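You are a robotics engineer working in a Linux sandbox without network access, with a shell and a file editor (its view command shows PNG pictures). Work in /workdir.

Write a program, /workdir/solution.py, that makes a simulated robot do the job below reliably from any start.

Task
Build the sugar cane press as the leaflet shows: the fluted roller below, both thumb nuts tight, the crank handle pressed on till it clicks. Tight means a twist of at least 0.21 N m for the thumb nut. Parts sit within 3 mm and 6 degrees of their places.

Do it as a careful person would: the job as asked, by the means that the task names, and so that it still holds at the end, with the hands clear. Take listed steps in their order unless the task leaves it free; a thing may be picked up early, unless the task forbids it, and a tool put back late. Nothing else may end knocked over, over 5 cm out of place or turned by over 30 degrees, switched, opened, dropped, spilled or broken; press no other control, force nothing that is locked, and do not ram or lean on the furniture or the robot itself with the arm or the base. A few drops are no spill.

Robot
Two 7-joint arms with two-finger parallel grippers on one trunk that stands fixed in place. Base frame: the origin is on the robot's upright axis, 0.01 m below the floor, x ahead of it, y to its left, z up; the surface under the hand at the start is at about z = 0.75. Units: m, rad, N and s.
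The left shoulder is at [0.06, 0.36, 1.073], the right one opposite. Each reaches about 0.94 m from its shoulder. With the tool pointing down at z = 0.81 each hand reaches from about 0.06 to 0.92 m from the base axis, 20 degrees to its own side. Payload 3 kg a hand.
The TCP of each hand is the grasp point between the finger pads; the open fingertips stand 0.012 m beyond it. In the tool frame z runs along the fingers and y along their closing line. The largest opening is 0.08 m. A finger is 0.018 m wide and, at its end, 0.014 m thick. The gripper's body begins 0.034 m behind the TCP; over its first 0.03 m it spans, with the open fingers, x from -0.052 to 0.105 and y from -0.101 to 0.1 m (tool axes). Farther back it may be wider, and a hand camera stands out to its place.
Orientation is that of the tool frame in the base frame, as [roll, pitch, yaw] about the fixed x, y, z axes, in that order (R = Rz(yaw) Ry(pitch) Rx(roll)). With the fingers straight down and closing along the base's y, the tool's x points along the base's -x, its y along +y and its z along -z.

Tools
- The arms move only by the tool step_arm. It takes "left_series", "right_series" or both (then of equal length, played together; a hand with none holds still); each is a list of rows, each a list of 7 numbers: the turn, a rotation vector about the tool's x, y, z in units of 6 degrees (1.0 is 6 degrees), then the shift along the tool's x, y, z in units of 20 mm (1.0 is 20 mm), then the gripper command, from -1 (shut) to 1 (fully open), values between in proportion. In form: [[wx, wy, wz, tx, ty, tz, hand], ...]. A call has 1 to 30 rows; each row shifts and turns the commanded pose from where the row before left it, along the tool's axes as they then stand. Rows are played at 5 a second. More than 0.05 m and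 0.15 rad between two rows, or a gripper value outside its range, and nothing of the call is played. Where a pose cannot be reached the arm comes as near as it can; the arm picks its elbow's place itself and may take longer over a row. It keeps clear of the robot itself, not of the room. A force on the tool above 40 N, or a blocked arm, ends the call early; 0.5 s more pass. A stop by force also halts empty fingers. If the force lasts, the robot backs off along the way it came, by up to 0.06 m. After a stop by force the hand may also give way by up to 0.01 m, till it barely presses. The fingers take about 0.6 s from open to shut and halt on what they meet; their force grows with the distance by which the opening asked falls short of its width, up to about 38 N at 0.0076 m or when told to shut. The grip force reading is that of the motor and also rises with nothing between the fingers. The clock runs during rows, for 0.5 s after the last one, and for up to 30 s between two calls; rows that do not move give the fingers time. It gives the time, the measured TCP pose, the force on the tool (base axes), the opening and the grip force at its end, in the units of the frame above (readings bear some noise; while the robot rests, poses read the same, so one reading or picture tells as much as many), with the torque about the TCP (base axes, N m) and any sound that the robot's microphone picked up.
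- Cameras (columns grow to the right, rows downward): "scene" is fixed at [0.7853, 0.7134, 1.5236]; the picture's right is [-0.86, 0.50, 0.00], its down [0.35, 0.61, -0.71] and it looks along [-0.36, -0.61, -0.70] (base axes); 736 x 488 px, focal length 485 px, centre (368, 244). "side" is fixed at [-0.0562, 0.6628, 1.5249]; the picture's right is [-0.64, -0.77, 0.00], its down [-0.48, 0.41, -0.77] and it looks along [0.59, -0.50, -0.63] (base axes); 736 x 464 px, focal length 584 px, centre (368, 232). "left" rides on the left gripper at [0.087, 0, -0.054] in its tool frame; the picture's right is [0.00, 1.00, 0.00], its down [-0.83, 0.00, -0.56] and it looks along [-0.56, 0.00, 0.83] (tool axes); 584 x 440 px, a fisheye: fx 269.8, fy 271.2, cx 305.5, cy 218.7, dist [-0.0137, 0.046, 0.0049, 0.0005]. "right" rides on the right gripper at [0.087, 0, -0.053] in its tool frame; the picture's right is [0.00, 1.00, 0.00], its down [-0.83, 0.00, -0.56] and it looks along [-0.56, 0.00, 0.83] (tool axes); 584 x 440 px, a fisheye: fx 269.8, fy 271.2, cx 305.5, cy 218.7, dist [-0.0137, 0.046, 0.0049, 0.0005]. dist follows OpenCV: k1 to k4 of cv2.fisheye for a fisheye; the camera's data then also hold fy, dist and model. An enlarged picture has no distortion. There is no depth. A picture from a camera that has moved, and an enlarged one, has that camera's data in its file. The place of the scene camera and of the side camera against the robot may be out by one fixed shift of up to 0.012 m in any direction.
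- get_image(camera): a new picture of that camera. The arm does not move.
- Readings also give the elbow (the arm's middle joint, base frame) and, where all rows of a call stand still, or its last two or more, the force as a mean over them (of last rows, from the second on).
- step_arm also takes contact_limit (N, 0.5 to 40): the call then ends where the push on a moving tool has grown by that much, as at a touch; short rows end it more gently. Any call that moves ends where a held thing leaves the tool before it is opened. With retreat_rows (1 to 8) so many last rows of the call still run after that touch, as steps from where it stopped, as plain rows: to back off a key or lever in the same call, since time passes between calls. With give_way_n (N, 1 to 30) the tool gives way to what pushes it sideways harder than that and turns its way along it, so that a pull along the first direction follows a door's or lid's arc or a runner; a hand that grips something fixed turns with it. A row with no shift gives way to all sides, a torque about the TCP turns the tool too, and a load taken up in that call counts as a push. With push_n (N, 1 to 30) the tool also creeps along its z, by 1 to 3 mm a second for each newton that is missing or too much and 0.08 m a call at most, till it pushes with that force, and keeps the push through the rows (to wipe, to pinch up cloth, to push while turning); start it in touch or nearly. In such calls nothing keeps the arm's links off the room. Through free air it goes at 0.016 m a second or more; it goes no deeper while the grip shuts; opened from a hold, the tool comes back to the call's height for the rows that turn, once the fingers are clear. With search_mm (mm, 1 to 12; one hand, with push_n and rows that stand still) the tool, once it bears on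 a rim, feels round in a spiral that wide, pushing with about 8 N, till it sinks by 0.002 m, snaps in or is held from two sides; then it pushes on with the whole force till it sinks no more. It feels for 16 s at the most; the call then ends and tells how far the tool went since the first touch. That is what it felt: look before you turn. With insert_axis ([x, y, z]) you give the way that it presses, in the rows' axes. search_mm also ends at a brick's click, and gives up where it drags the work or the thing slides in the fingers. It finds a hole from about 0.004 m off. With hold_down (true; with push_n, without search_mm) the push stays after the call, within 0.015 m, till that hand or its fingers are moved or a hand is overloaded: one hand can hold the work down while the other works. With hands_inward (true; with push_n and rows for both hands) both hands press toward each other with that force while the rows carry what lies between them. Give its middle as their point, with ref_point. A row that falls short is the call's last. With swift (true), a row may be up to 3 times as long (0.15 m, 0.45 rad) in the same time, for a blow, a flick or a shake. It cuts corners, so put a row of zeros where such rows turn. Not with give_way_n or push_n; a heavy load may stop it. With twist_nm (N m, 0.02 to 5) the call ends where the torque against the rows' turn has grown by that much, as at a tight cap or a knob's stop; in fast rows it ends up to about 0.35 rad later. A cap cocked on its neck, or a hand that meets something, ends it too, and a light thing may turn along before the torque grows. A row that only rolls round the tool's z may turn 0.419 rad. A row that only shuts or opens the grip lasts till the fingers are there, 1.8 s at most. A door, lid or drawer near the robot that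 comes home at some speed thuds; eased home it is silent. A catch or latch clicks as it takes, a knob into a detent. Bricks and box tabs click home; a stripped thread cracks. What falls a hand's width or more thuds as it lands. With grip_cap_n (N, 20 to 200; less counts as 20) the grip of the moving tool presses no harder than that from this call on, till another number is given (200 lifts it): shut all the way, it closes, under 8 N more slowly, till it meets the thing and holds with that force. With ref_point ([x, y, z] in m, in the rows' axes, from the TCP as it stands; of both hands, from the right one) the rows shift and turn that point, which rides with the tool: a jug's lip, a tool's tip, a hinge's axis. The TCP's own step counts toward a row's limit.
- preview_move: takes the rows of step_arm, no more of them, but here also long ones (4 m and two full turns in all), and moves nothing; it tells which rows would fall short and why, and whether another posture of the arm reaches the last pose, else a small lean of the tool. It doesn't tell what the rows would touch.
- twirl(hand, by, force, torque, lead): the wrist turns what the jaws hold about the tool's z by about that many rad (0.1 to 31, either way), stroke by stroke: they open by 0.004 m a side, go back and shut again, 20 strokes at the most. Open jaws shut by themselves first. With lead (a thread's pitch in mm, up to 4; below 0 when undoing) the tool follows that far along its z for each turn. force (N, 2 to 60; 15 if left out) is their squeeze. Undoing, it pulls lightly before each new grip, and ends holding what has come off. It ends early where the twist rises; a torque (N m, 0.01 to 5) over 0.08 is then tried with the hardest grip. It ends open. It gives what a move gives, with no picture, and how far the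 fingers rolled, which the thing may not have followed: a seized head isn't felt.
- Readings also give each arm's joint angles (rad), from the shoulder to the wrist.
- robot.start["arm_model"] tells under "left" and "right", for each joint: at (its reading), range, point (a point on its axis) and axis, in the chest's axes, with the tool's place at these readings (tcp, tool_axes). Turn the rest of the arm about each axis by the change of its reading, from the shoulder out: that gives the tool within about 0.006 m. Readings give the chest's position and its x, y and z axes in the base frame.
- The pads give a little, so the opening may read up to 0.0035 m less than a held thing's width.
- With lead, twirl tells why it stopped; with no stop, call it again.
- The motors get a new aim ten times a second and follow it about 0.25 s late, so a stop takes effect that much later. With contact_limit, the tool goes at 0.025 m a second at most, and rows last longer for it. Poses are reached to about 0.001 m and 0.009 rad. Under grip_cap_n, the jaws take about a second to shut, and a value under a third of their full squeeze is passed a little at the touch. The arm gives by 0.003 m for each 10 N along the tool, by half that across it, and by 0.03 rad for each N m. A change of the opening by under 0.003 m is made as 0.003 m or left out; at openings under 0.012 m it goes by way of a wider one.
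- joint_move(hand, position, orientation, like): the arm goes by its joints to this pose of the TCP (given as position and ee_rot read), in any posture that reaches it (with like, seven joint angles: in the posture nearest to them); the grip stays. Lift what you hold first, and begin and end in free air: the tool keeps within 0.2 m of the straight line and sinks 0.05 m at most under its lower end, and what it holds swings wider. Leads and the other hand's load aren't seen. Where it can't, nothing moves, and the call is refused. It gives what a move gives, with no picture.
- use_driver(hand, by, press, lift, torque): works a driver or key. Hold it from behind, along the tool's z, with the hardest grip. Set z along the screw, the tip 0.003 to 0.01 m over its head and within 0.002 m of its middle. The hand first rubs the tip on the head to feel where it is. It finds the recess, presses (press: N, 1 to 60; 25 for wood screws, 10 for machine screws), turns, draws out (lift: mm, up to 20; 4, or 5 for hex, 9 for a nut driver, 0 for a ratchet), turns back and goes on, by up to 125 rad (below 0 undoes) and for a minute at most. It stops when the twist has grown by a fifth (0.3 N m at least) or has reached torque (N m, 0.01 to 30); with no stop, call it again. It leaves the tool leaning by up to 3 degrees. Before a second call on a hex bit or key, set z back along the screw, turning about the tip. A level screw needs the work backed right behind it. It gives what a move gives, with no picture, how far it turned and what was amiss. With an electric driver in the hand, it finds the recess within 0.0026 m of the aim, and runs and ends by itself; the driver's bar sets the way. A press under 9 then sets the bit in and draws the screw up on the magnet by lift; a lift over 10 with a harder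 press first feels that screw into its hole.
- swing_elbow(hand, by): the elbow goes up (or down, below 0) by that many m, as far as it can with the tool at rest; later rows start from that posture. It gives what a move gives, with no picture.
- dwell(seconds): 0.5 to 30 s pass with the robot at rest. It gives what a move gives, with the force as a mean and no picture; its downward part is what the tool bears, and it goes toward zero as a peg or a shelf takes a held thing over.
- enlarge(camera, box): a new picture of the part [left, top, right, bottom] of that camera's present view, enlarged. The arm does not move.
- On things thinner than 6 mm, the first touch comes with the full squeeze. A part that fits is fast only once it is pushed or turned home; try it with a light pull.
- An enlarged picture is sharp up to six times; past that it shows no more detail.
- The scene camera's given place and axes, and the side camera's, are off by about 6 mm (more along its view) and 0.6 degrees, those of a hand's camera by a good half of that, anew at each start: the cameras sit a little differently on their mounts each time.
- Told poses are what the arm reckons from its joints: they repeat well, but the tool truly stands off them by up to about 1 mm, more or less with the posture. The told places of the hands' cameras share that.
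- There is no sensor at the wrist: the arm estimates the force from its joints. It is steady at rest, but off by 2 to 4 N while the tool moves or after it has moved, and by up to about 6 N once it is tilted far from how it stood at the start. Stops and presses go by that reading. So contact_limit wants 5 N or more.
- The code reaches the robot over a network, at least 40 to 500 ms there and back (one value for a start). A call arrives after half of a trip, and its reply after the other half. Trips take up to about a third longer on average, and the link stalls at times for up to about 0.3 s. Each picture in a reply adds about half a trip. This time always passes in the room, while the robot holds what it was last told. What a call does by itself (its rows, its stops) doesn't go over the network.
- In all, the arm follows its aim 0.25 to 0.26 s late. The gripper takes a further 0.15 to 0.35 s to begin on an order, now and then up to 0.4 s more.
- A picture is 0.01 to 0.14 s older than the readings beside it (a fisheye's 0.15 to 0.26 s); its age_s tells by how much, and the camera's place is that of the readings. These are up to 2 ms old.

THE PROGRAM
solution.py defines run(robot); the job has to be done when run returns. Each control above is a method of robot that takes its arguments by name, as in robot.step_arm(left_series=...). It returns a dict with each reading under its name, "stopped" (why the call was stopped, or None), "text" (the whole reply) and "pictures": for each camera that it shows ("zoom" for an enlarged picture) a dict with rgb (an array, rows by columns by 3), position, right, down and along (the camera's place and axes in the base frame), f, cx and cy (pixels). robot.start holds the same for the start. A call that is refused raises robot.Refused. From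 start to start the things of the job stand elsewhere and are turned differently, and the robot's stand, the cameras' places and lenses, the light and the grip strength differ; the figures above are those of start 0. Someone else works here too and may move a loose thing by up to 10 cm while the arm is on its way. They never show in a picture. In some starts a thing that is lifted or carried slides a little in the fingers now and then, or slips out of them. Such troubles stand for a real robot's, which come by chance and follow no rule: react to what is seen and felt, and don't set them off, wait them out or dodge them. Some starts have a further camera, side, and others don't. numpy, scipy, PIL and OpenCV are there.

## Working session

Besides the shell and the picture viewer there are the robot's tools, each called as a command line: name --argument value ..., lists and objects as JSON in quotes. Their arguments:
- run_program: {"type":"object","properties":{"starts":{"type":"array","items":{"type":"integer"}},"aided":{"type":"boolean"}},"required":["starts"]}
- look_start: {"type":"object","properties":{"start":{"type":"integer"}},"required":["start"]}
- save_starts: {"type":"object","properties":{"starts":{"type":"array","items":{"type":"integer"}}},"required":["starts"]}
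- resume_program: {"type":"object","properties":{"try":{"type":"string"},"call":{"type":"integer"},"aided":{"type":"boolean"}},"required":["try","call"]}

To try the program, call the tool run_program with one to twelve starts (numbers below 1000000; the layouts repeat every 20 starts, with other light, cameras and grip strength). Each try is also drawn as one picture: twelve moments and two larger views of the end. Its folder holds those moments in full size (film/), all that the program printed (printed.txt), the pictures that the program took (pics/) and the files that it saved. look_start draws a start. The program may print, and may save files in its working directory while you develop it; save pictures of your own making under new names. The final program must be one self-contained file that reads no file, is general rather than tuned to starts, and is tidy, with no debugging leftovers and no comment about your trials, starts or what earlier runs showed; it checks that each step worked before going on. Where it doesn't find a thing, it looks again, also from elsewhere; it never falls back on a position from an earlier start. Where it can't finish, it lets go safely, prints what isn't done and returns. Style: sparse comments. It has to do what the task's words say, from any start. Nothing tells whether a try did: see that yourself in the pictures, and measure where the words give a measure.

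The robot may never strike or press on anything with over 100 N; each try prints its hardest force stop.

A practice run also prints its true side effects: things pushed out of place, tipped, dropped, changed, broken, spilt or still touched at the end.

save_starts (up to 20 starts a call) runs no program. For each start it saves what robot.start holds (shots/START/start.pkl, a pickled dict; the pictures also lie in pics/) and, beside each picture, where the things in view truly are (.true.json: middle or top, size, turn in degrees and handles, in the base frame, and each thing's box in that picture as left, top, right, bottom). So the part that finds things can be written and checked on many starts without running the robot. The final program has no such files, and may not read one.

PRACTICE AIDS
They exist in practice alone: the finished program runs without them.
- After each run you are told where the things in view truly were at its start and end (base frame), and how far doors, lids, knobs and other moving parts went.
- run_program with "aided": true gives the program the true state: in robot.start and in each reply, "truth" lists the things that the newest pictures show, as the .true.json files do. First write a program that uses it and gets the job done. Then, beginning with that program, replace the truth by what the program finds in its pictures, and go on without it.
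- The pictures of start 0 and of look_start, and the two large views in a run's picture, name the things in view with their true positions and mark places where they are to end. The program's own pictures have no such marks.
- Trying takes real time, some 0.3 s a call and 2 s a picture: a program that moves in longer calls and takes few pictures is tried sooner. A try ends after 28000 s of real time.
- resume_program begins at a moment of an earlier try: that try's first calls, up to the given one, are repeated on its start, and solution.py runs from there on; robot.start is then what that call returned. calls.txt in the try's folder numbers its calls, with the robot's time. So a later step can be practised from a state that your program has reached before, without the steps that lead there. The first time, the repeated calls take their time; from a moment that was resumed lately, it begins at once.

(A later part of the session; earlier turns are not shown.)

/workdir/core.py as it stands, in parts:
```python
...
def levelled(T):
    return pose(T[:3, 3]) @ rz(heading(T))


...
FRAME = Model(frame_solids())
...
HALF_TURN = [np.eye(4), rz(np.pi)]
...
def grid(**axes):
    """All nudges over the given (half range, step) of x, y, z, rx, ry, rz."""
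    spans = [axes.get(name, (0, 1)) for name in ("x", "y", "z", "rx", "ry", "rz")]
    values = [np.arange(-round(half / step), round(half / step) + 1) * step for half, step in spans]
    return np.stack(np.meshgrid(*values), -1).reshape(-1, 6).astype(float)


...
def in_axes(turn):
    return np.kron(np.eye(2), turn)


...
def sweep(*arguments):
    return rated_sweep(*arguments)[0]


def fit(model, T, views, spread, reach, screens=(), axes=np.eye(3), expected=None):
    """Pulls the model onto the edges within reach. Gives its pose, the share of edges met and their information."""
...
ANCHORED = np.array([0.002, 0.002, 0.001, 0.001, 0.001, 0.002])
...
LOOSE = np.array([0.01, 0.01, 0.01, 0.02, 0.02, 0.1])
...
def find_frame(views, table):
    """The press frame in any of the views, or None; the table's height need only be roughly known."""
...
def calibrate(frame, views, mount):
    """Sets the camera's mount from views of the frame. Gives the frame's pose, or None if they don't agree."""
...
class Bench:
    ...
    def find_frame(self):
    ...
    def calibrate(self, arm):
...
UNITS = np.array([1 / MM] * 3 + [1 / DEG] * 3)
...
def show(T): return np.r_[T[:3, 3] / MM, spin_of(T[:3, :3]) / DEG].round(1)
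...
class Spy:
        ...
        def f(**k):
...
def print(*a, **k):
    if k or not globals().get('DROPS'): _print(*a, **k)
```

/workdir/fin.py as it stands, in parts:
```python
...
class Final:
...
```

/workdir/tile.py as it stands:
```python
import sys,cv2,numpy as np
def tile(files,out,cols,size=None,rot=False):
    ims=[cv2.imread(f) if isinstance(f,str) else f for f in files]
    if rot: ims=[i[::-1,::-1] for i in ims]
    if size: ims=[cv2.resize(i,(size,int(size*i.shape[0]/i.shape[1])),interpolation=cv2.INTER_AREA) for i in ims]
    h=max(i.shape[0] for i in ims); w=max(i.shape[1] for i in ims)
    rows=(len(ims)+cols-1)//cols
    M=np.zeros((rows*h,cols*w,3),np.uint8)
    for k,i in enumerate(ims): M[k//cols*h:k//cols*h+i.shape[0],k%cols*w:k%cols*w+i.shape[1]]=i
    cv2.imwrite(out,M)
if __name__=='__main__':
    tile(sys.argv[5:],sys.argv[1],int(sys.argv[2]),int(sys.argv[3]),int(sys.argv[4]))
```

run_program --starts '[330,331,332,333,334,335,336,337,338,339]'

```text
start 330: the program ran to its end; ended at 1364 s after 509 calls; force stops 0; side effects: none; picture: runs/058_start330/film.png
truly, at the start (base frame, m): juice pan middle [0.374, 0.048, 0.752], turned 7.0 degrees; fluted roller middle [0.617, -0.404, 0.769], turned -148.0 degrees; smooth roller middle [0.672, -0.339, 0.769], turned -145.0 degrees; tall block middle [0.385, -0.192, 0.764], turned -149.0 degrees; short block middle [0.565, 0.168, 0.75], turned 139.0 degrees; tall block middle [0.48, 0.13, 0.764], turned -159.0 degrees; short block middle [0.428, -0.055, 0.75], turned -76.0 degrees; top bridge middle [0.435, 0.268, 0.751], turned 15.0 degrees; feed plate middle [0.574, 0.302, 0.794], turned -78.0 degrees; thumb nut middle [0.503, 0.048, 0.748], turned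 1.0 degrees; thumb nut middle [0.399, -0.31, 0.748], turned 87.0 degrees; crank handle middle [0.427, -0.43, 0.75], turned 33.0 degrees; cane press leaflet middle [0.798, 0.06, 0.87], turned -85.0 degrees; plate rest middle [0.574, 0.302, 0.75], turned -78.0 degrees; roller rest middle [0.639, -0.365, 0.744], turned -52.0 degrees
truly, at the end (base frame, m): juice pan middle [0.569, -0.083, 0.76], turned 95.0 degrees; fluted roller middle [0.57, -0.102, 0.817], turned -175.0 degrees; smooth roller middle [0.569, -0.084, 0.87], turned -176.0 degrees; tall block middle [0.574, -0.149, 0.844], turned -85.0 degrees; short block middle [0.564, -0.019, 0.883], turned 95.0 degrees; tall block middle [0.564, -0.019, 0.844], turned 95.0 degrees; short block middle [0.574, -0.149, 0.883], turned -87.0 degrees; top bridge middle [0.57, -0.084, 0.908], turned -86.0 degrees; feed plate middle [0.523, -0.087, 0.844], turned -85.0 degrees; thumb nut middle [0.584, -0.018, 0.913], turned 120.0 degrees; thumb nut middle [0.554, -0.15, 0.913], turned 16.0 degrees; crank handle middle [0.579, -0.213, 0.792], turned -176.0 degrees
Trying again: the left hand didn't arrive (stopped in row 4 (left hand): the held thing left the tool; the commanded pose is now the measured one).
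Trying again: the right hand didn't arrive (stopped in row 5 (right hand): the held thing left the tool; the commanded pose is now the measured one).
Trying again: the right hand didn't arrive (stopped in row 5 (right hand): the held thing left the tool; the commanded pose is now the measured one).
The press is built.

start 331: the program ran to its end; ended at 1133 s after 433 calls; force stops 0; side effects: none; picture: runs/058_start331/film.png
truly, at the start (base frame, m): juice pan middle [0.379, 0.099, 0.75], turned 31.0 degrees; fluted roller middle [0.491, -0.45, 0.767], turned -171.0 degrees; smooth roller middle [0.567, -0.411, 0.767], turned -168.0 degrees; tall block middle [0.339, -0.093, 0.762], turned -24.0 degrees; short block middle [0.371, -0.328, 0.747], turned -158.0 degrees; tall block middle [0.378, -0.163, 0.762], turned -1.0 degrees; short block middle [0.703, 0.157, 0.747], turned -85.0 degrees; top bridge middle [0.559, 0.07, 0.749], turned -80.0 degrees; feed plate middle [0.499, 0.225, 0.792], turned -78.0 degrees; thumb nut middle [0.63, -0.088, 0.746], turned -97.0 degrees; thumb nut middle [0.647, -0.233, 0.746], turned -95.0 degrees; crank handle middle [0.376, -0.523, 0.748], turned 26.0 degrees; cane press leaflet middle [0.784, -0.134, 0.868], turned -83.0 degrees; roller rest middle [0.527, -0.422, 0.742], turned -75.0 degrees; plate rest middle [0.499, 0.225, 0.748], turned -78.0 degrees
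truly, at the end (base frame, m): juice pan middle [0.519, -0.161, 0.758], turned -86.0 degrees; fluted roller middle [0.52, -0.179, 0.815], turned -176.0 degrees; smooth roller middle [0.518, -0.162, 0.868], turned 5.0 degrees; tall block middle [0.513, -0.096, 0.842], turned -85.0 degrees; short block middle [0.514, -0.097, 0.88], turned 95.0 degrees; tall block middle [0.523, -0.226, 0.842], turned 95.0 degrees; short block middle [0.524, -0.226, 0.88], turned 95.0 degrees; top bridge middle [0.519, -0.161, 0.906], turned -86.0 degrees; feed plate middle [0.473, -0.165, 0.842], turned -86.0 degrees; thumb nut middle [0.533, -0.095, 0.911], turned -3.0 degrees; thumb nut middle [0.503, -0.228, 0.911], turned -51.0 degrees; crank handle middle [0.527, -0.29, 0.79], turned -176.0 degrees
The press is built.

start 332: the program ran to its end; ended at 1159 s after 435 calls; force stops 0; side effects: none; picture: runs/058_start332/film.png
truly, at the start (base frame, m): juice pan middle [0.353, 0.212, 0.751], turned 4.0 degrees; fluted roller middle [0.543, -0.399, 0.769], turned -155.0 degrees; smooth roller middle [0.606, -0.341, 0.769], turned -152.0 degrees; tall block middle [0.418, -0.235, 0.764], turned -48.0 degrees; short block middle [0.325, -0.116, 0.749], turned 171.0 degrees; tall block middle [0.327, 0.047, 0.764], turned -11.0 degrees; short block middle [0.566, 0.25, 0.749], turned 131.0 degrees; top bridge middle [0.52, 0.143, 0.75], turned -13.0 degrees; feed plate middle [0.442, 0.334, 0.793], turned -95.0 degrees; thumb nut middle [0.514, -0.226, 0.747], turned 97.0 degrees; thumb nut middle [0.341, -0.258, 0.747], turned 68.0 degrees; crank handle middle [0.35, -0.463, 0.749], turned 16.0 degrees; cane press leaflet middle [0.792, -0.096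, 0.87], turned -90.0 degrees; roller rest middle [0.57, -0.363, 0.744], turned -59.0 degrees
truly, at the end (base frame, m): juice pan middle [0.488, -0.092, 0.759], turned 93.0 degrees; fluted roller middle [0.489, -0.11, 0.817], turned -178.0 degrees; smooth roller middle [0.488, -0.091, 0.87], turned -178.0 degrees; tall block middle [0.486, -0.027, 0.844], turned 93.0 degrees; short block middle [0.491, -0.156, 0.882], turned -88.0 degrees; tall block middle [0.491, -0.157, 0.844], turned -88.0 degrees; short block middle [0.486, -0.027, 0.882], turned -87.0 degrees; top bridge middle [0.489, -0.092, 0.908], turned -88.0 degrees; feed plate middle [0.443, -0.093, 0.844], turned -88.0 degrees; thumb nut middle [0.471, -0.158, 0.913], turned -163.0 degrees; thumb nut middle [0.506, -0.026, 0.913], turned -54.0 degrees; crank handle middle [0.494, -0.222, 0.792], turned -178.0 degrees
The press is built.

start 333: the program ran to its end; ended at 1471 s after 563 calls; force stops 0; side effects: none; picture: runs/058_start333/film.png
truly, at the start (base frame, m): juice pan middle [0.431, 0.267, 0.747], turned 100.0 degrees; fluted roller middle [0.518, -0.309, 0.764], turned 149.0 degrees; smooth roller middle [0.601, -0.329, 0.764], turned 152.0 degrees; tall block middle [0.385, 0.071, 0.759], turned -129.0 degrees; short block middle [0.308, -0.124, 0.745], turned -70.0 degrees; tall block middle [0.402, 0.168, 0.759], turned -34.0 degrees; short block middle [0.693, 0.028, 0.745], turned -13.0 degrees; top bridge middle [0.578, 0.112, 0.746], turned 97.0 degrees; feed plate middle [0.628, 0.293, 0.789], turned -84.0 degrees; thumb nut middle [0.375, -0.078, 0.743], turned 168.0 degrees; thumb nut middle [0.463, 0.082, 0.743], turned 43.0 degrees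; crank handle middle [0.435, -0.48, 0.745], turned -40.0 degrees; plate rest middle [0.628, 0.293, 0.745], turned -84.0 degrees; cane press leaflet middle [0.807, -0.146, 0.865], turned -98.0 degrees; roller rest middle [0.563, -0.311, 0.739], turned -115.0 degrees; palm knob middle [0.484, 0.617, 0.75], turned -96.0 degrees
truly, at the end (base frame, m): juice pan middle [0.517, -0.081, 0.755], turned 84.0 degrees; fluted roller middle [0.515, -0.099, 0.812], turned 174.0 degrees; smooth roller middle [0.517, -0.081, 0.865], turned 174.0 degrees; tall block middle [0.524, -0.016, 0.839], turned -96.0 degrees; short block middle [0.524, -0.016, 0.878], turned 83.0 degrees; tall block middle [0.51, -0.145, 0.839], turned 83.0 degrees; short block middle [0.51, -0.145, 0.878], turned 83.0 degrees; top bridge middle [0.517, -0.08, 0.903], turned 84.0 degrees; feed plate middle [0.472, -0.075, 0.839], turned -96.0 degrees; thumb nut middle [0.544, -0.018, 0.908], turned 39.0 degrees; thumb nut middle [0.49, -0.143, 0.908], turned -11.0 degrees; crank handle middle [0.504, -0.21, 0.787], turned -6.0 degrees
Trying again: the right hand didn't arrive (stopped in row 7 (right hand): the held thing left the tool; the commanded pose is now the measured one).
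Trying again: the right hand didn't arrive (stopped in row 5 (right hand): the held thing left the tool; the commanded pose is now the measured one).
Trying again: the right hand didn't arrive (stopped in row 15 (right hand): the held thing left the tool; the commanded pose is now the measured one).
The press is built.

start 334: the program ran to its end; ended at 1200 s after 405 calls; force stops 1, the hardest at 50 N; side effects: none; picture: runs/058_start334/film.png
truly, at the start (base frame, m): juice pan middle [0.564, 0.279, 0.763], turned 140.0 degrees; fluted roller middle [0.595, -0.461, 0.781], turned 173.0 degrees; smooth roller middle [0.679, -0.445, 0.781], turned 176.0 degrees; tall block middle [0.707, -0.237, 0.776], turned 119.0 degrees; short block middle [0.431, -0.205, 0.761], turned 31.0 degrees; tall block middle [0.429, -0.102, 0.776], turned 27.0 degrees; short block middle [0.722, 0.197, 0.761], turned 63.0 degrees; top bridge middle [0.539, 0.043, 0.762], turned 164.0 degrees; feed plate middle [0.716, 0.093, 0.805], turned -115.0 degrees; thumb nut middle [0.402, -0.016, 0.759], turned 77.0 degrees; thumb nut middle [0.373, -0.376, 0.759], turned -140.0 degrees; crank handle middle [0.387, -0.557, 0.761], turned 17.0 degrees; cane press leaflet middle [0.865, -0.192, 0.882], turned -93.0 degrees
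truly, at the end (base frame, m): juice pan middle [0.577, -0.202, 0.771], turned 84.0 degrees; fluted roller middle [0.574, -0.22, 0.829], turned 173.0 degrees; smooth roller middle [0.577, -0.202, 0.882], turned 173.0 degrees; tall block middle [0.569, -0.267, 0.856], turned 83.0 degrees; short block middle [0.584, -0.138, 0.894], turned 83.0 degrees; tall block middle [0.584, -0.137, 0.856], turned -97.0 degrees; short block middle [0.57, -0.267, 0.894], turned 83.0 degrees; top bridge middle [0.576, -0.203, 0.92], turned 83.0 degrees; feed plate middle [0.531, -0.196, 0.856], turned 83.0 degrees; thumb nut middle [0.604, -0.14, 0.925], turned -72.0 degrees; thumb nut middle [0.549, -0.264, 0.925], turned 107.0 degrees; crank handle middle [0.562, -0.331, 0.804], turned -6.0 degrees
The press is built.

start 335: the program ran to its end; ended at 2144 s after 791 calls; force stops 1, the hardest at 40 N; side effects: none; picture: runs/058_start335/film.png
truly, at the start (base frame, m): juice pan middle [0.706, 0.112, 0.749], turned -51.0 degrees; fluted roller middle [0.395, -0.41, 0.767], turned 176.0 degrees; smooth roller middle [0.478, -0.389, 0.767], turned 179.0 degrees; tall block middle [0.521, 0.003, 0.762], turned 85.0 degrees; short block middle [0.3, -0.242, 0.747], turned 51.0 degrees; tall block middle [0.349, -0.037, 0.762], turned 74.0 degrees; short block middle [0.4, 0.018, 0.747], turned 64.0 degrees; top bridge middle [0.435, 0.082, 0.748], turned -1.0 degrees; feed plate middle [0.42, 0.225, 0.791], turned -119.0 degrees; thumb nut middle [0.453, -0.038, 0.745], turned 169.0 degrees; thumb nut middle [0.6, -0.299, 0.745], turned 153.0 degrees; crank handle middle [0.29, -0.372, 0.747], turned 0.0 degrees; cane press leaflet middle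 [0.768, -0.215, 0.868], turned -94.0 degrees; plate rest middle [0.42, 0.225, 0.747], turned -119.0 degrees; roller rest middle [0.436, -0.391, 0.742], turned -88.0 degrees
truly, at the end (base frame, m): juice pan middle [0.462, -0.173, 0.757], turned -94.0 degrees; fluted roller middle [0.46, -0.19, 0.815], turned 177.0 degrees; smooth roller middle [0.461, -0.172, 0.868], turned 177.0 degrees; tall block middle [0.457, -0.238, 0.842], turned 86.0 degrees; short block middle [0.465, -0.107, 0.88], turned 87.0 degrees; tall block middle [0.464, -0.107, 0.842], turned -93.0 degrees; short block middle [0.457, -0.236, 0.88], turned 87.0 degrees; top bridge middle [0.462, -0.173, 0.906], turned -93.0 degrees; feed plate middle [0.415, -0.17, 0.842], turned 87.0 degrees; thumb nut middle [0.485, -0.108, 0.911], turned 40.0 degrees; thumb nut middle [0.437, -0.236, 0.911], turned 56.0 degrees; crank handle middle [0.454, -0.302, 0.79], turned -3.0 degrees
Trying again: the juice pan was stopped on its way in.
Trying again: the juice pan isn't where it was seen.
Trying again: the right hand didn't arrive (stopped in row 4 (right hand): the force on the tool passed its limit at 40 N (the readings are from after the stop); the commanded pose is now the measured one).
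Trying again: the tall block isn't where it was seen.
Trying again: the left hand didn't arrive (stopped in row 4 (left hand): the held thing left the tool; the commanded pose is now the measured one).
Trying again: the short block isn't where it was seen.
Trying again: no room to take the thumb nut this way.
Trying again: no room to take the thumb nut this way.
Trying again: the crank handle isn't where it was seen.
Trying again: the crank handle doesn't hang straight down.
Trying again: the crank handle doesn't hang straight down.
Trying again: the crank handle doesn't hang straight down.
Trying again: the crank handle doesn't hang straight down.
Trying again: the crank handle doesn't hang straight down.
Trying again: the crank handle doesn't hang straight down.
Trying again: the crank handle doesn't hang straight down.
Giving up: the crank handle doesn't hang straight down.
Not done: crank handle.

start 336: the program ran to its end; ended at 1258 s after 452 calls; force stops 0; side effects: none; picture: runs/058_start336/film.png
truly, at the start (base frame, m): juice pan middle [0.631, 0.268, 0.75], turned -23.0 degrees; fluted roller middle [0.789, -0.462, 0.768], turned -171.0 degrees; smooth roller middle [0.866, -0.424, 0.768], turned -168.0 degrees; tall block middle [0.546, -0.054, 0.762], turned 15.0 degrees; short block middle [0.575, 0.129, 0.748], turned -25.0 degrees; tall block middle [0.867, -0.124, 0.762], turned 85.0 degrees; short block middle [0.581, -0.292, 0.748], turned -73.0 degrees; top bridge middle [0.851, 0.038, 0.749], turned -22.0 degrees; feed plate middle [0.683, 0.117, 0.792], turned -77.0 degrees; thumb nut middle [0.549, -0.172, 0.746], turned 45.0 degrees; thumb nut middle [0.515, -0.392, 0.746], turned 106.0 degrees; crank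 handle middle [0.601, -0.415, 0.748], turned -19.0 degrees; plate rest middle [0.683, 0.117, 0.748], turned -77.0 degrees
truly, at the end (base frame, m): juice pan middle [0.725, -0.164, 0.758], turned -88.0 degrees; fluted roller middle [0.724, -0.182, 0.815], turned -178.0 degrees; smooth roller middle [0.724, -0.164, 0.868], turned 2.0 degrees; tall block middle [0.722, -0.099, 0.842], turned -89.0 degrees; short block middle [0.726, -0.23, 0.881], turned -88.0 degrees; tall block middle [0.726, -0.23, 0.842], turned -88.0 degrees; short block middle [0.721, -0.1, 0.881], turned -88.0 degrees; top bridge middle [0.724, -0.164, 0.906], turned 92.0 degrees; feed plate middle [0.678, -0.166, 0.842], turned -88.0 degrees; thumb nut middle [0.742, -0.099, 0.911], turned 180.0 degrees; thumb nut middle [0.706, -0.23, 0.911], turned 105.0 degrees; crank handle middle [0.728, -0.293, 0.79], turned 2.0 degrees
The press is built.

start 337: the program ran to its end; ended at 1114 s after 425 calls; force stops 0; side effects: none; picture: runs/058_start337/film.png
truly, at the start (base frame, m): juice pan middle [0.426, 0.341, 0.749], turned 106.0 degrees; fluted roller middle [0.441, -0.432, 0.766], turned -175.0 degrees; smooth roller middle [0.52, -0.399, 0.766], turned -172.0 degrees; tall block middle [0.672, -0.055, 0.761], turned -146.0 degrees; short block middle [0.558, -0.261, 0.746], turned 29.0 degrees; tall block middle [0.61, 0.085, 0.761], turned 128.0 degrees; short block middle [0.562, 0.019, 0.746], turned -86.0 degrees; top bridge middle [0.38, 0.055, 0.748], turned 94.0 degrees; feed plate middle [0.553, 0.258, 0.791], turned -68.0 degrees; thumb nut middle [0.628, -0.284, 0.745], turned -154.0 degrees; thumb nut middle [0.364, -0.065, 0.745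], turned -104.0 degrees; crank handle middle [0.324, -0.352, 0.747], turned 10.0 degrees; plate rest middle [0.553, 0.258, 0.747], turned -68.0 degrees; roller rest middle [0.479, -0.407, 0.741], turned -79.0 degrees
truly, at the end (base frame, m): juice pan middle [0.513, -0.119, 0.757], turned 85.0 degrees; fluted roller middle [0.511, -0.137, 0.814], turned 174.0 degrees; smooth roller middle [0.513, -0.119, 0.867], turned -6.0 degrees; tall block middle [0.506, -0.183, 0.841], turned 84.0 degrees; short block middle [0.507, -0.183, 0.879], turned 84.0 degrees; tall block middle [0.519, -0.053, 0.841], turned -96.0 degrees; short block middle [0.52, -0.054, 0.879], turned -96.0 degrees; top bridge middle [0.513, -0.119, 0.905], turned 84.0 degrees; feed plate middle [0.467, -0.114, 0.841], turned -96.0 degrees; thumb nut middle [0.54, -0.056, 0.91], turned -31.0 degrees; thumb nut middle [0.486, -0.181, 0.91], turned -68.0 degrees; crank handle middle [0.5, -0.248, 0.789], turned -5.0 degrees
The press is built.

start 338: the program ran to its end; ended at 1185 s after 435 calls; force stops 0; side effects: none; picture: runs/058_start338/film.png
truly, at the start (base frame, m): juice pan middle [0.35, 0.264, 0.764], turned -142.0 degrees; fluted roller middle [0.481, -0.483, 0.782], turned -169.0 degrees; smooth roller middle [0.556, -0.442, 0.782], turned -166.0 degrees; tall block middle [0.351, 0.034, 0.776], turned -147.0 degrees; short block middle [0.321, -0.03, 0.762], turned -73.0 degrees; tall block middle [0.381, -0.176, 0.776], turned 113.0 degrees; short block middle [0.332, -0.301, 0.762], turned 112.0 degrees; top bridge middle [0.518, 0.038, 0.763], turned 41.0 degrees; feed plate middle [0.507, 0.177, 0.806], turned -69.0 degrees; thumb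 nut middle [0.298, -0.356, 0.76], turned 94.0 degrees; thumb nut middle [0.666, -0.221, 0.76], turned 5.0 degrees; crank handle middle [0.342, -0.492, 0.762], turned 0.0 degrees; roller rest middle [0.516, -0.454, 0.757], turned -73.0 degrees
truly, at the end (base frame, m): juice pan middle [0.507, -0.19, 0.772], turned 93.0 degrees; fluted roller middle [0.508, -0.208, 0.829], turned -177.0 degrees; smooth roller middle [0.507, -0.19, 0.883], turned 3.0 degrees; tall block middle [0.511, -0.255, 0.856], turned 93.0 degrees; short block middle [0.511, -0.255, 0.895], turned -87.0 degrees; tall block middle [0.504, -0.125, 0.856], turned 93.0 degrees; short block middle [0.503, -0.125, 0.895], turned 93.0 degrees; top bridge middle [0.508, -0.19, 0.92], turned -87.0 degrees; feed plate middle [0.461, -0.192, 0.857], turned -87.0 degrees; thumb nut middle [0.491, -0.256, 0.925], turned 162.0 degrees; thumb nut middle [0.524, -0.124, 0.925], turned 124.0 degrees; crank handle middle [0.514, -0.32, 0.804], turned 175.0 degrees
Trying again: the fluted roller isn't where it was seen.
The press is built.

start 339: the program ran to its end; ended at 1388 s after 502 calls; force stops 0; side effects: none; picture: runs/058_start339/film.png
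truly, at the start (base frame, m): juice pan middle [0.43, 0.269, 0.752], turned -102.0 degrees; fluted roller middle [0.452, -0.403, 0.77], turned -176.0 degrees; smooth roller middle [0.531, -0.37, 0.77], turned -172.0 degrees; tall block middle [0.309, -0.056, 0.765], turned -86.0 degrees; short block middle [0.32, 0.091, 0.75], turned -67.0 degrees; tall block middle [0.363, 0.004, 0.765], turned -3.0 degrees; short block middle [0.323, -0.229, 0.75], turned 95.0 degrees; top bridge middle [0.475, 0.093, 0.751], turned 106.0 degrees; feed plate middle [0.582, 0.168, 0.794], turned -105.0 degrees; thumb nut middle [0.313, -0.28, 0.748], turned 139.0 degrees; thumb nut middle [0.615, -0.286, 0.748], turned -12.0 degrees; crank handle middle [0.347, -0.457, 0.75], turned 8.0 degrees; roller rest middle [0.49, -0.378, 0.745], turned -79.0 degrees
truly, at the end (base frame, m): juice pan middle [0.484, -0.113, 0.76], turned -89.0 degrees; fluted roller middle [0.483, -0.132, 0.818], turned -179.0 degrees; smooth roller middle [0.483, -0.114, 0.871], turned 1.0 degrees; tall block middle [0.482, -0.048, 0.845], turned 91.0 degrees; short block middle [0.482, -0.048, 0.883], turned -89.0 degrees; tall block middle [0.484, -0.179, 0.845], turned -89.0 degrees; short block middle [0.484, -0.179, 0.883], turned 91.0 degrees; top bridge middle [0.484, -0.114, 0.909], turned 91.0 degrees; feed plate middle [0.437, -0.114, 0.845], turned -89.0 degrees; thumb nut middle [0.464, -0.179, 0.914], turned 24.0 degrees; thumb nut middle [0.502, -0.048, 0.914], turned -76.0 degrees; crank handle middle [0.485, -0.244, 0.793], turned 178.0 degrees
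Trying again: the right hand didn't arrive (stopped in row 15 (right hand): the held thing left the tool; the commanded pose is now the measured one).
Trying again: the right hand didn't arrive (stopped in row 19 (right hand): the held thing left the tool; the commanded pose is now the measured one).
The press is built.
```

View /workdir/runs/058_start335/film.png

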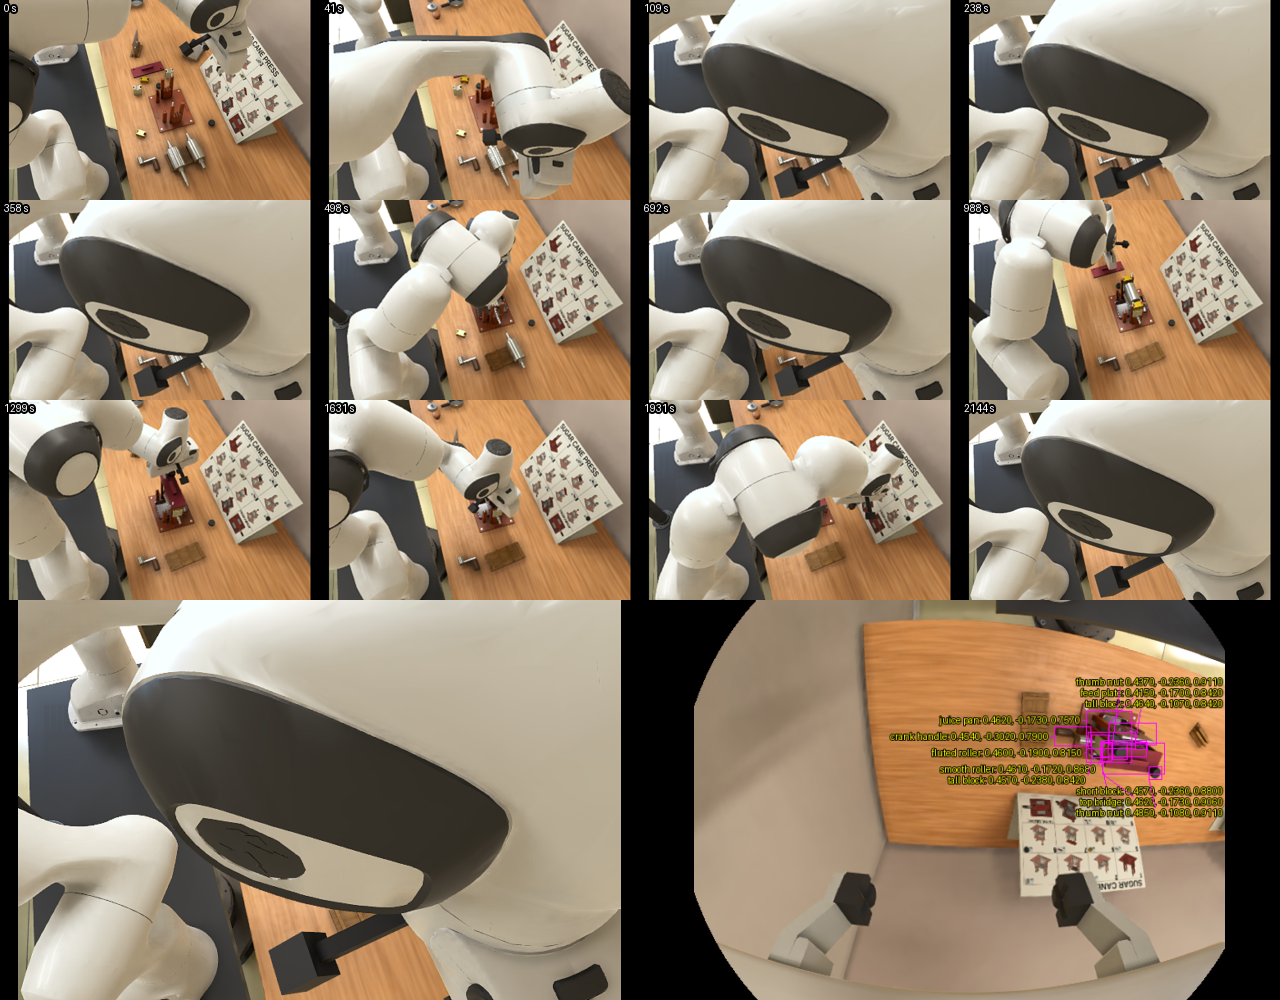

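```bash
cd /workdir; cat m3.py; cat fin.py; grep -n -i "force on the tool passed\|limit at" runs/058_start334/calls.txt | cut -c1-300; sed -n 55,125p runs/058_start335/calls.txt | cut -c1-220
```

```text
import sys,glob,os,cv2
from tile import tile
def files(d):
    calls=[int(l.split()[0]) for l in open(d+'/calls.txt') if 'enlarge' in l]
    f=sorted(glob.glob(d+'/pics/*_zoom.png'),key=lambda f:int(os.path.basename(f).split('_')[0]))
    return dict(zip(calls[::-1],f[::-1]))
if __name__=='__main__':
    ims=[]
    for a in sys.argv[2:]:
        s,c=a.split('@'); F=files('runs/%s_start%s'%(sys.argv[1],s)); k=[x for x in sorted(F) if x>=int(c)][0]
        im=cv2.imread(F[k])[::-1,::-1]
        sc=400/max(im.shape[:2]); im=cv2.resize(im,None,fx=sc,fy=sc,interpolation=cv2.INTER_AREA)
        cv2.putText(im,'%s@%d'%(s,k),(4,16),0,0.55,(255,255,0),2); ims.append(im)
    tile(ims,'pics/m2.png',3)
import sys,json,cv2,pickle,time,numpy as np
from core import *
from m3 import files
from offv import overlay
from tile import tile
CAM=pickle.load(open('shots/0/start.pkl','rb'))
def cam(name):
    l=CAM['pictures'][name]; T=pose(CAM[name+'_position'],Rotation.from_euler('xyz',CAM[name+'_ee_rot']).as_matrix())
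    return inv(T)@pose(l['position'],np.c_[l['right'],l['down'],l['along']])
class Final:
    def __init__(s,name): s.F=files('runs/'+name); s.mount=dict(left=np.zeros(6),right=np.zeros(6)); s.frame={}
    def view(s,k,hand,width=0.08):
        p=json.load(open(s.F[k][:-3]+'json')); p['rgb']=cv2.imread(s.F[k])[...,::-1]
        v=View(p,s.mount[hand],None); v.hand=hand_screen(v.told@inv(cam(hand)),width); v.rgb=p['rgb']; return v
    def calibrate(s,hand,calls,F0):
        s.frame[hand]=calibrate(F0,[s.view(k,hand) for k in calls],s.mount[hand]); return s.frame[hand]
55 108.5 s preview_move
56 112.0 s step_arm
57 112.1 s enlarge
58 112.4 s preview_move
59 115.9 s step_arm
60 116.0 s enlarge
61 116.3 s preview_move
62 120.5 s step_arm
63 120.7 s enlarge
64 150.8 s preview_move
65 154.5 s step_arm
66 154.6 s enlarge
67 154.9 s preview_move
68 158.7 s step_arm
69 158.8 s enlarge
70 159.2 s preview_move
71 163.4 s step_arm
72 163.5 s enlarge
73 185.5 s preview_move
74 190.5 s step_arm
75 190.6 s enlarge
76 193.3 s step_arm
77 193.4 s enlarge
78 195.4 s step_arm
79 196.8 s step_arm
80 199.4 s step_arm
81 201.1 s step_arm
82 201.3 s preview_move
83 202.1 s preview_move
84 208.7 s step_arm
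85 211.3 s step_arm
86 211.4 s enlarge
87 211.5 s enlarge
88 214.1 s step_arm
89 216.3 s step_arm
90 217.3 s step_arm
91 218.1 s preview_move
92 224.7 s step_arm
93 227.5 s step_arm
94 227.7 s enlarge
95 228.7 s step_arm
96 231.1 s step_arm
97 232.7 s step_arm
98 234.3 s step_arm
99 236.5 s step_arm
100 238.4 s step_arm
101 242.6 s joint_move
102 247.0 s preview_move
103 253.1 s step_arm
104 253.2 s enlarge
105 255.3 s step_arm
106 257.1 s step_arm
107 260.9 s joint_move
108 261.0 s preview_move
109 265.9 s step_arm
110 266.0 s enlarge
111 266.4 s preview_move
112 269.6 s step_arm
113 269.7 s enlarge
114 270.1 s preview_move
115 274.3 s step_arm
116 274.4 s enlarge
117 290.2 s preview_move
118 293.4 s step_arm
119 293.5 s enlarge
120 293.9 s preview_move
121 297.1 s step_arm
122 297.2 s enlarge
123 297.6 s preview_move
124 301.8 s step_arm
125 301.9 s enlarge
```

```bash
cd /workdir && python3 m3.py 058 335@75 335@77 335@86 335@87 335@94 335@104 335@110 335@113 335@119 && cp pics/m2.png pics/a1.png; tail -135 runs/058_start335/calls.txt | grep enlarge | tr '\n' ';'; python3 m3.py 058 335@715 335@725 335@735 335@755 335@765 335@780; cp pics/m2.png pics/a2.png
```

```text
657 1876.7 s enlarge;664 1888.8 s enlarge;673 1913.0 s enlarge;675 1915.7 s enlarge;683 1934.2 s enlarge;684 1934.4 s enlarge;687 1939.7 s enlarge;688 1939.9 s enlarge;705 1973.0 s enlarge;717 1996.3 s enlarge;729 2020.2 s enlarge;741 2043.6 s enlarge;753 2067.1 s enlarge;765 2090.6 s enlarge;777 2114.4 s enlarge;789 2138.1 s enlarge;
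```

View /workdir/pics/a1.png

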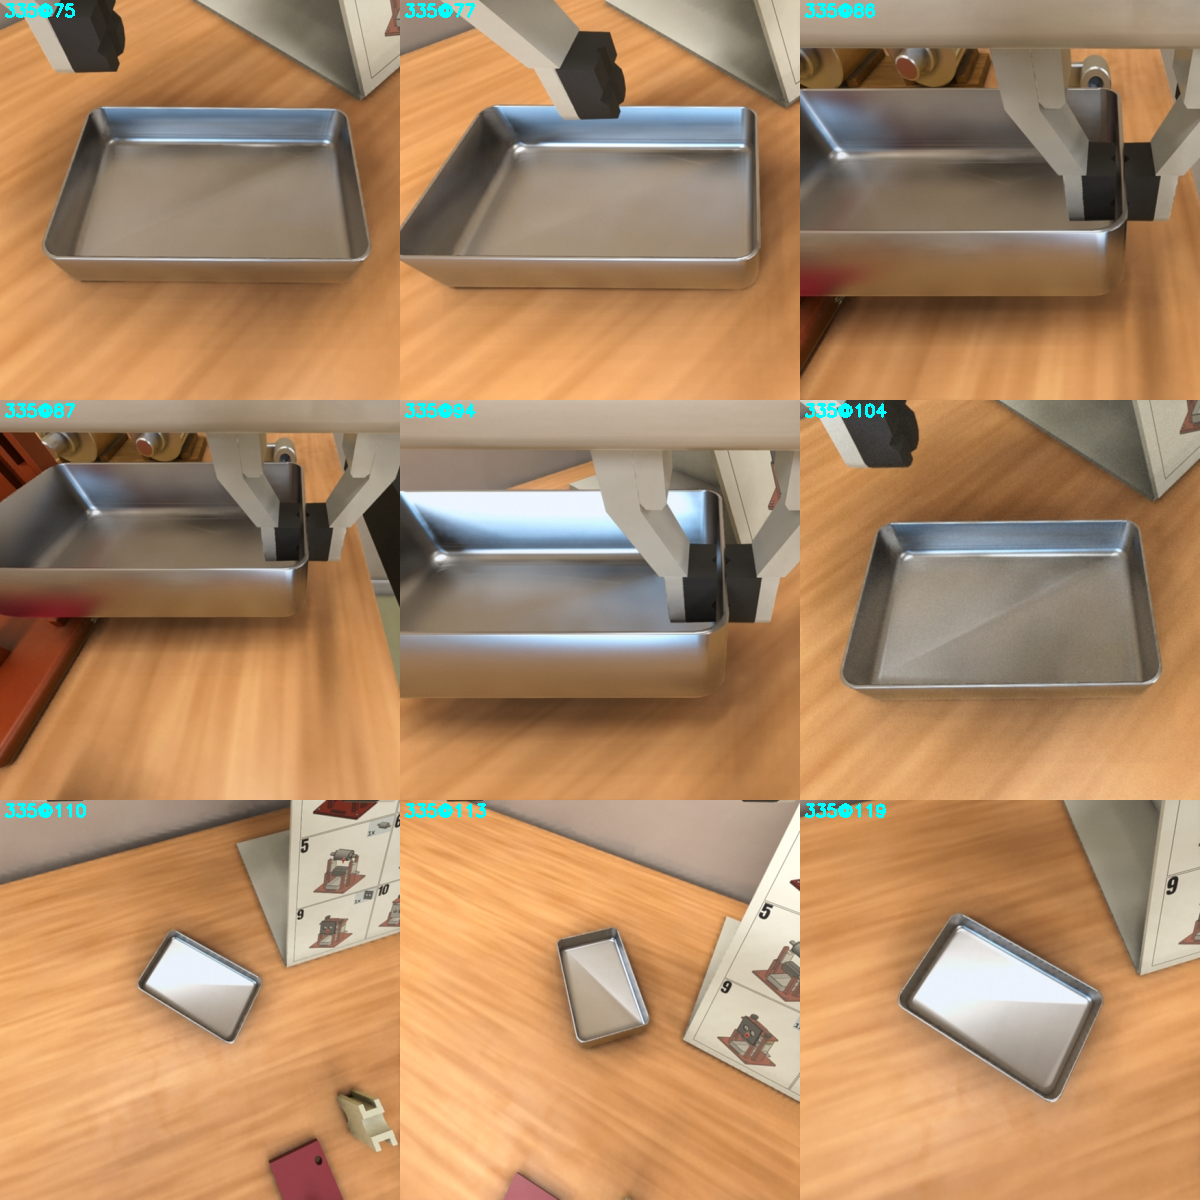

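View /workdir/pics/a2.png

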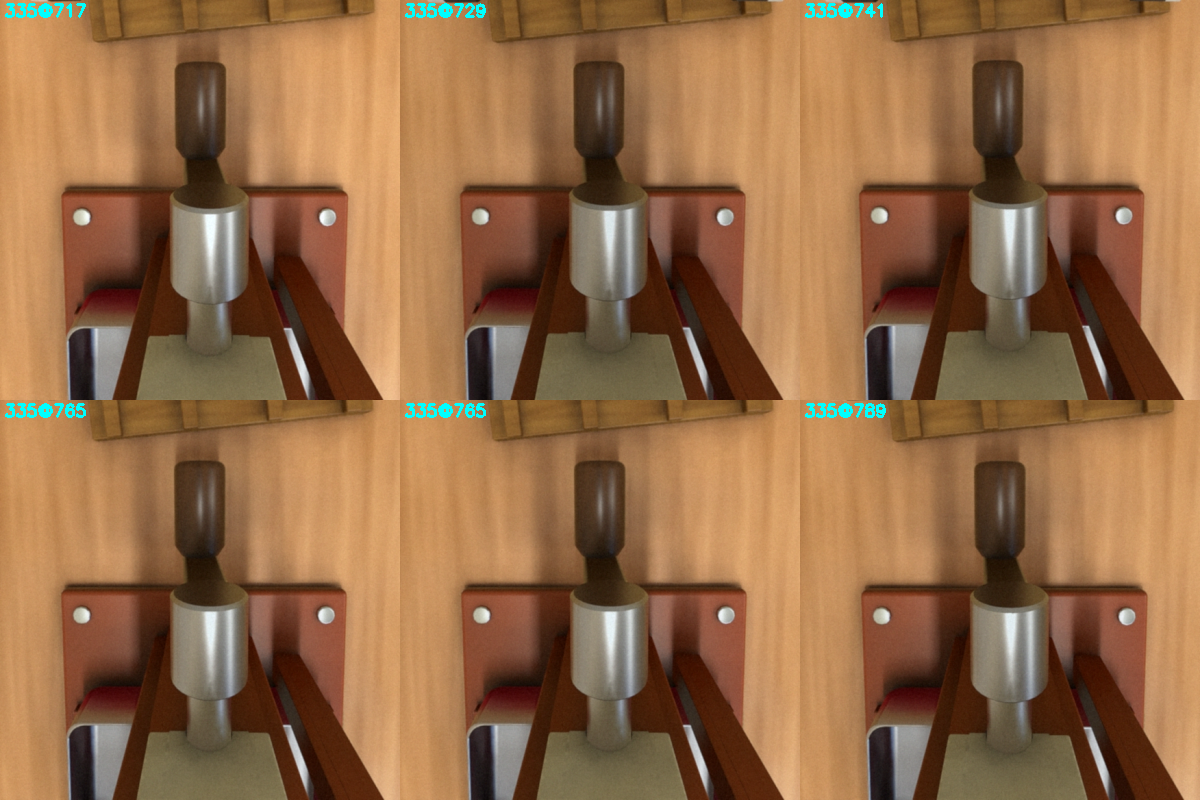

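```bash
cd /workdir && head -56 runs/058_start335/calls.txt | tr '\n' ';'; python3 m3.py 058 335@1 335@7 335@10 335@13 335@16 335@19 335@22 335@25 335@28 335@31 335@34 335@37
```

```text
1 1.5 s step_arm;2 4.5 s joint_move;3 4.6 s preview_move;4 7.5 s step_arm;5 7.6 s enlarge;6 10.0 s preview_move;7 12.5 s step_arm;8 12.6 s enlarge;9 12.9 s preview_move;10 16.8 s step_arm;11 16.9 s enlarge;12 17.2 s preview_move;13 20.8 s step_arm;14 20.9 s enlarge;15 21.3 s preview_move;16 24.9 s step_arm;17 25.1 s enlarge;18 27.0 s preview_move;19 30.9 s step_arm;20 31.0 s enlarge;21 31.2 s preview_move;22 34.3 s step_arm;23 34.4 s enlarge;24 34.6 s preview_move;25 37.9 s step_arm;26 38.0 s enlarge;27 38.2 s preview_move;28 41.2 s step_arm;29 41.4 s enlarge;30 43.5 s joint_move;31 43.6 s preview_move;32 49.4 s step_arm;33 49.5 s enlarge;34 50.0 s preview_move;35 53.8 s step_arm;36 53.9 s enlarge;37 54.2 s preview_move;38 58.6 s step_arm;39 58.7 s enlarge;40 59.0 s preview_move;41 62.6 s step_arm;42 62.8 s enlarge;43 64.4 s preview_move;44 68.3 s step_arm;45 68.4 s enlarge;46 68.7 s preview_move;47 71.5 s step_arm;48 71.6 s enlarge;49 71.9 s preview_move;50 74.9 s step_arm;51 75.0 s enlarge;52 75.2 s preview_move;53 78.3 s step_arm;54 78.4 s enlarge;55 108.5 s preview_move;56 112.0 s step_arm;
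```

View /workdir/pics/m2.png

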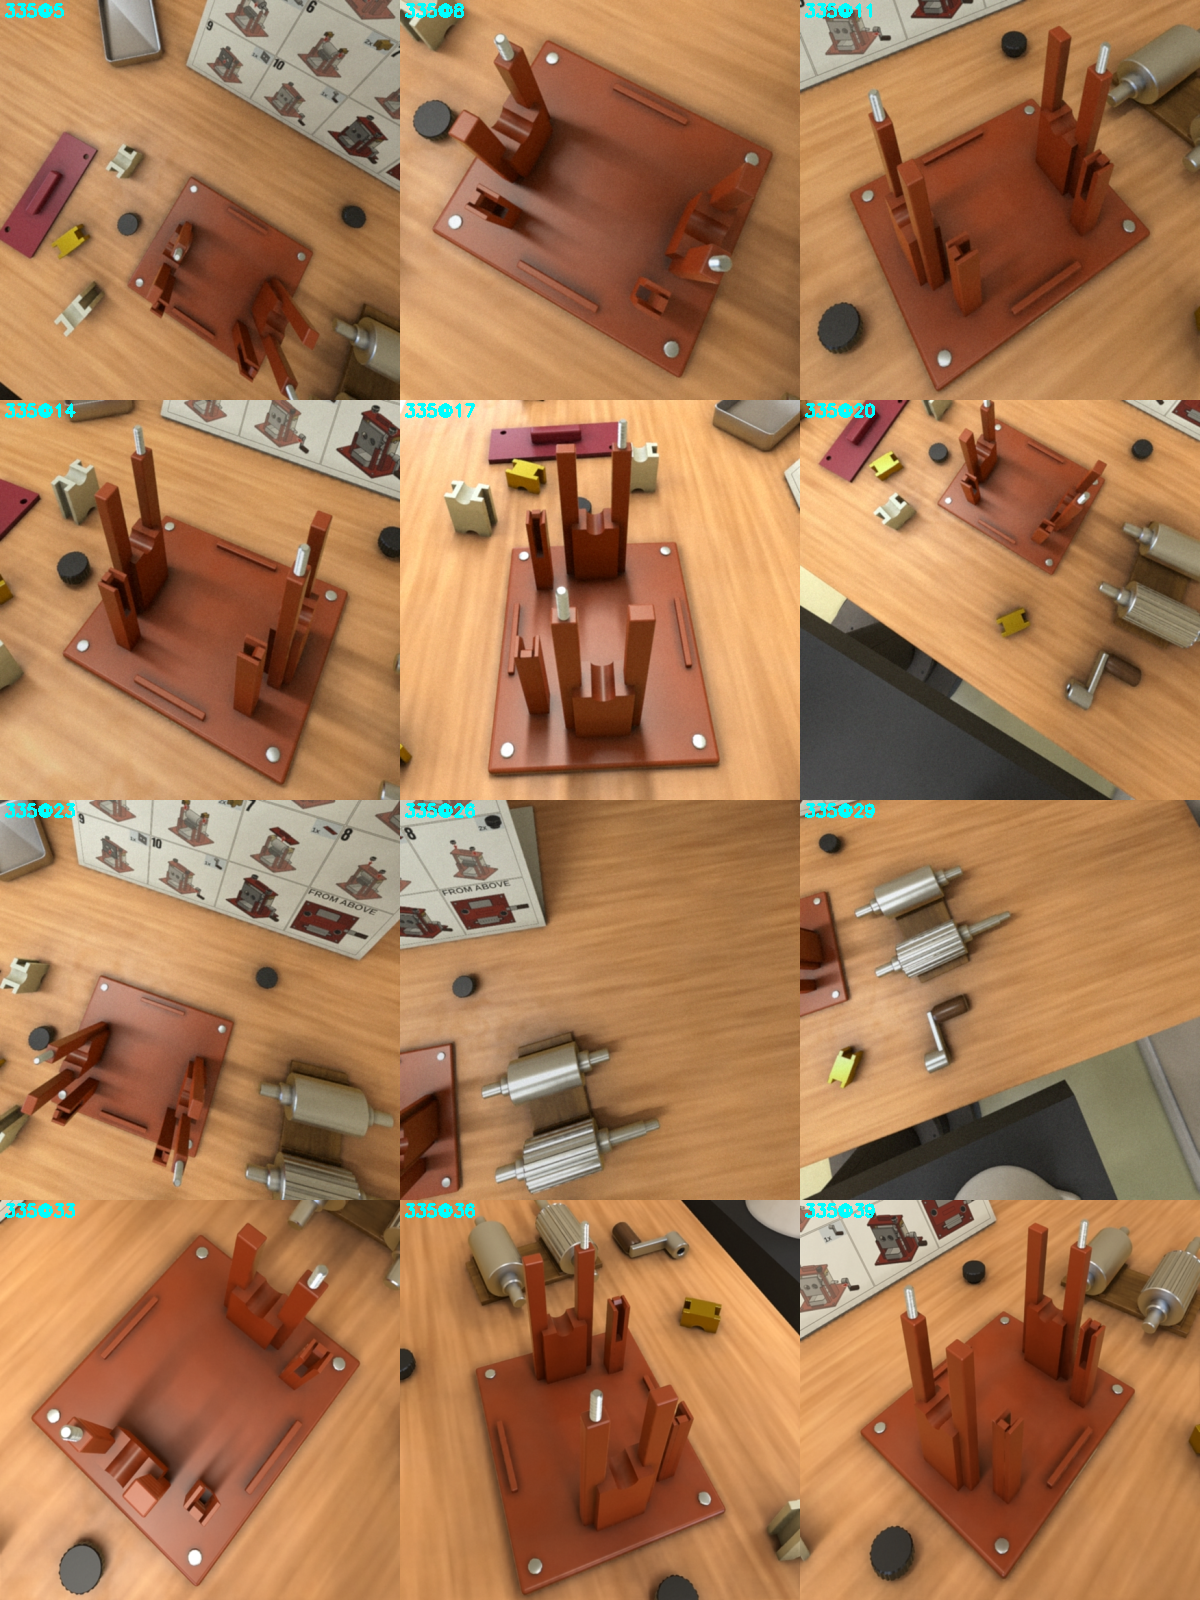

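```bash
cd /workdir && cat > t46.py <<'EOF'
from fin import *
import core
R=Final('058_start335')
v=R.view(5,'right'); f=find_frame([v],0.75); print(show(f.T),f.score)
F=f.T
for hand,calls in (('right',(8,11,14,17)),('left',(33,36,39,42))):
    V=[R.view(k,hand) for k in calls]
    for view in V:
        steps = grid(x=(0.02, 0.002), y=(0.02, 0.002), z=(0.016, 0.008)) @ in_axes(view.T[:3, :3]).T
        T, score, information = fit(FRAME, sweep(FRAME, F, [view], steps, 0.003), [view], LOOSE, 0.004)
        T, score, information = fit(FRAME, T, [view], LOOSE, 0.002)
        print('  ',show(T),round(score,2))
    G=calibrate(F,V,R.mount[hand]); print(hand,show(G),R.mount[hand]*UNITS)
    print('   after',[round(fit(FRAME,G,[v],ANCHORED/50,0.002)[1],2) for v in V],[round(fit(FRAME,G@S,V,ANCHORED,0.002)[1],2) for S in HALF_TURN])
    F=levelled(G)
EOF
python3 t46.py
```

```text
[ 463.8 -176.9  740.3   -0.2   -0.1   -3.1] 0.8050685295089888
   [ 462.6 -177.   740.1   -0.3   -0.2   -3.1] 0.89
   [ 456.6 -174.9  738.9   -0.4    0.1   -3.3] 0.88
   [ 461.  -177.4  739.    -0.2   -0.2   -3.2] 0.88
   [ 465.  -176.7  738.6   -0.7   -0.3   -3.2] 0.82
right [ 461.4 -173.1  734.5   -0.2   -0.1   -3.2] [ 2.84 -1.64  5.03 -0.02  0.11  0.16]
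   after [np.float64(0.9), np.float64(0.86), np.float64(0.89), np.float64(0.83)] [np.float64(0.87), np.float64(0.74)]
   [ 458.4 -172.   736.     0.1   -0.2   -3.5] 0.91
   [ 460.6 -168.4  734.8   -0.1   -0.3   -3.5] 0.86
   [ 458.9 -173.9  735.9   -0.    -0.4   -3.6] 0.83
   [ 459.5 -177.4  736.8    0.1   -0.1   -3.7] 0.88
left [ 463.2 -173.   738.4   -0.    -0.1   -3.3] [ 4.38  4.    0.38 -0.    0.03 -0.28]
   after [np.float64(0.68), np.float64(0.83), np.float64(0.72), np.float64(0.78)] [np.float64(0.69), np.float64(0.59)]
```

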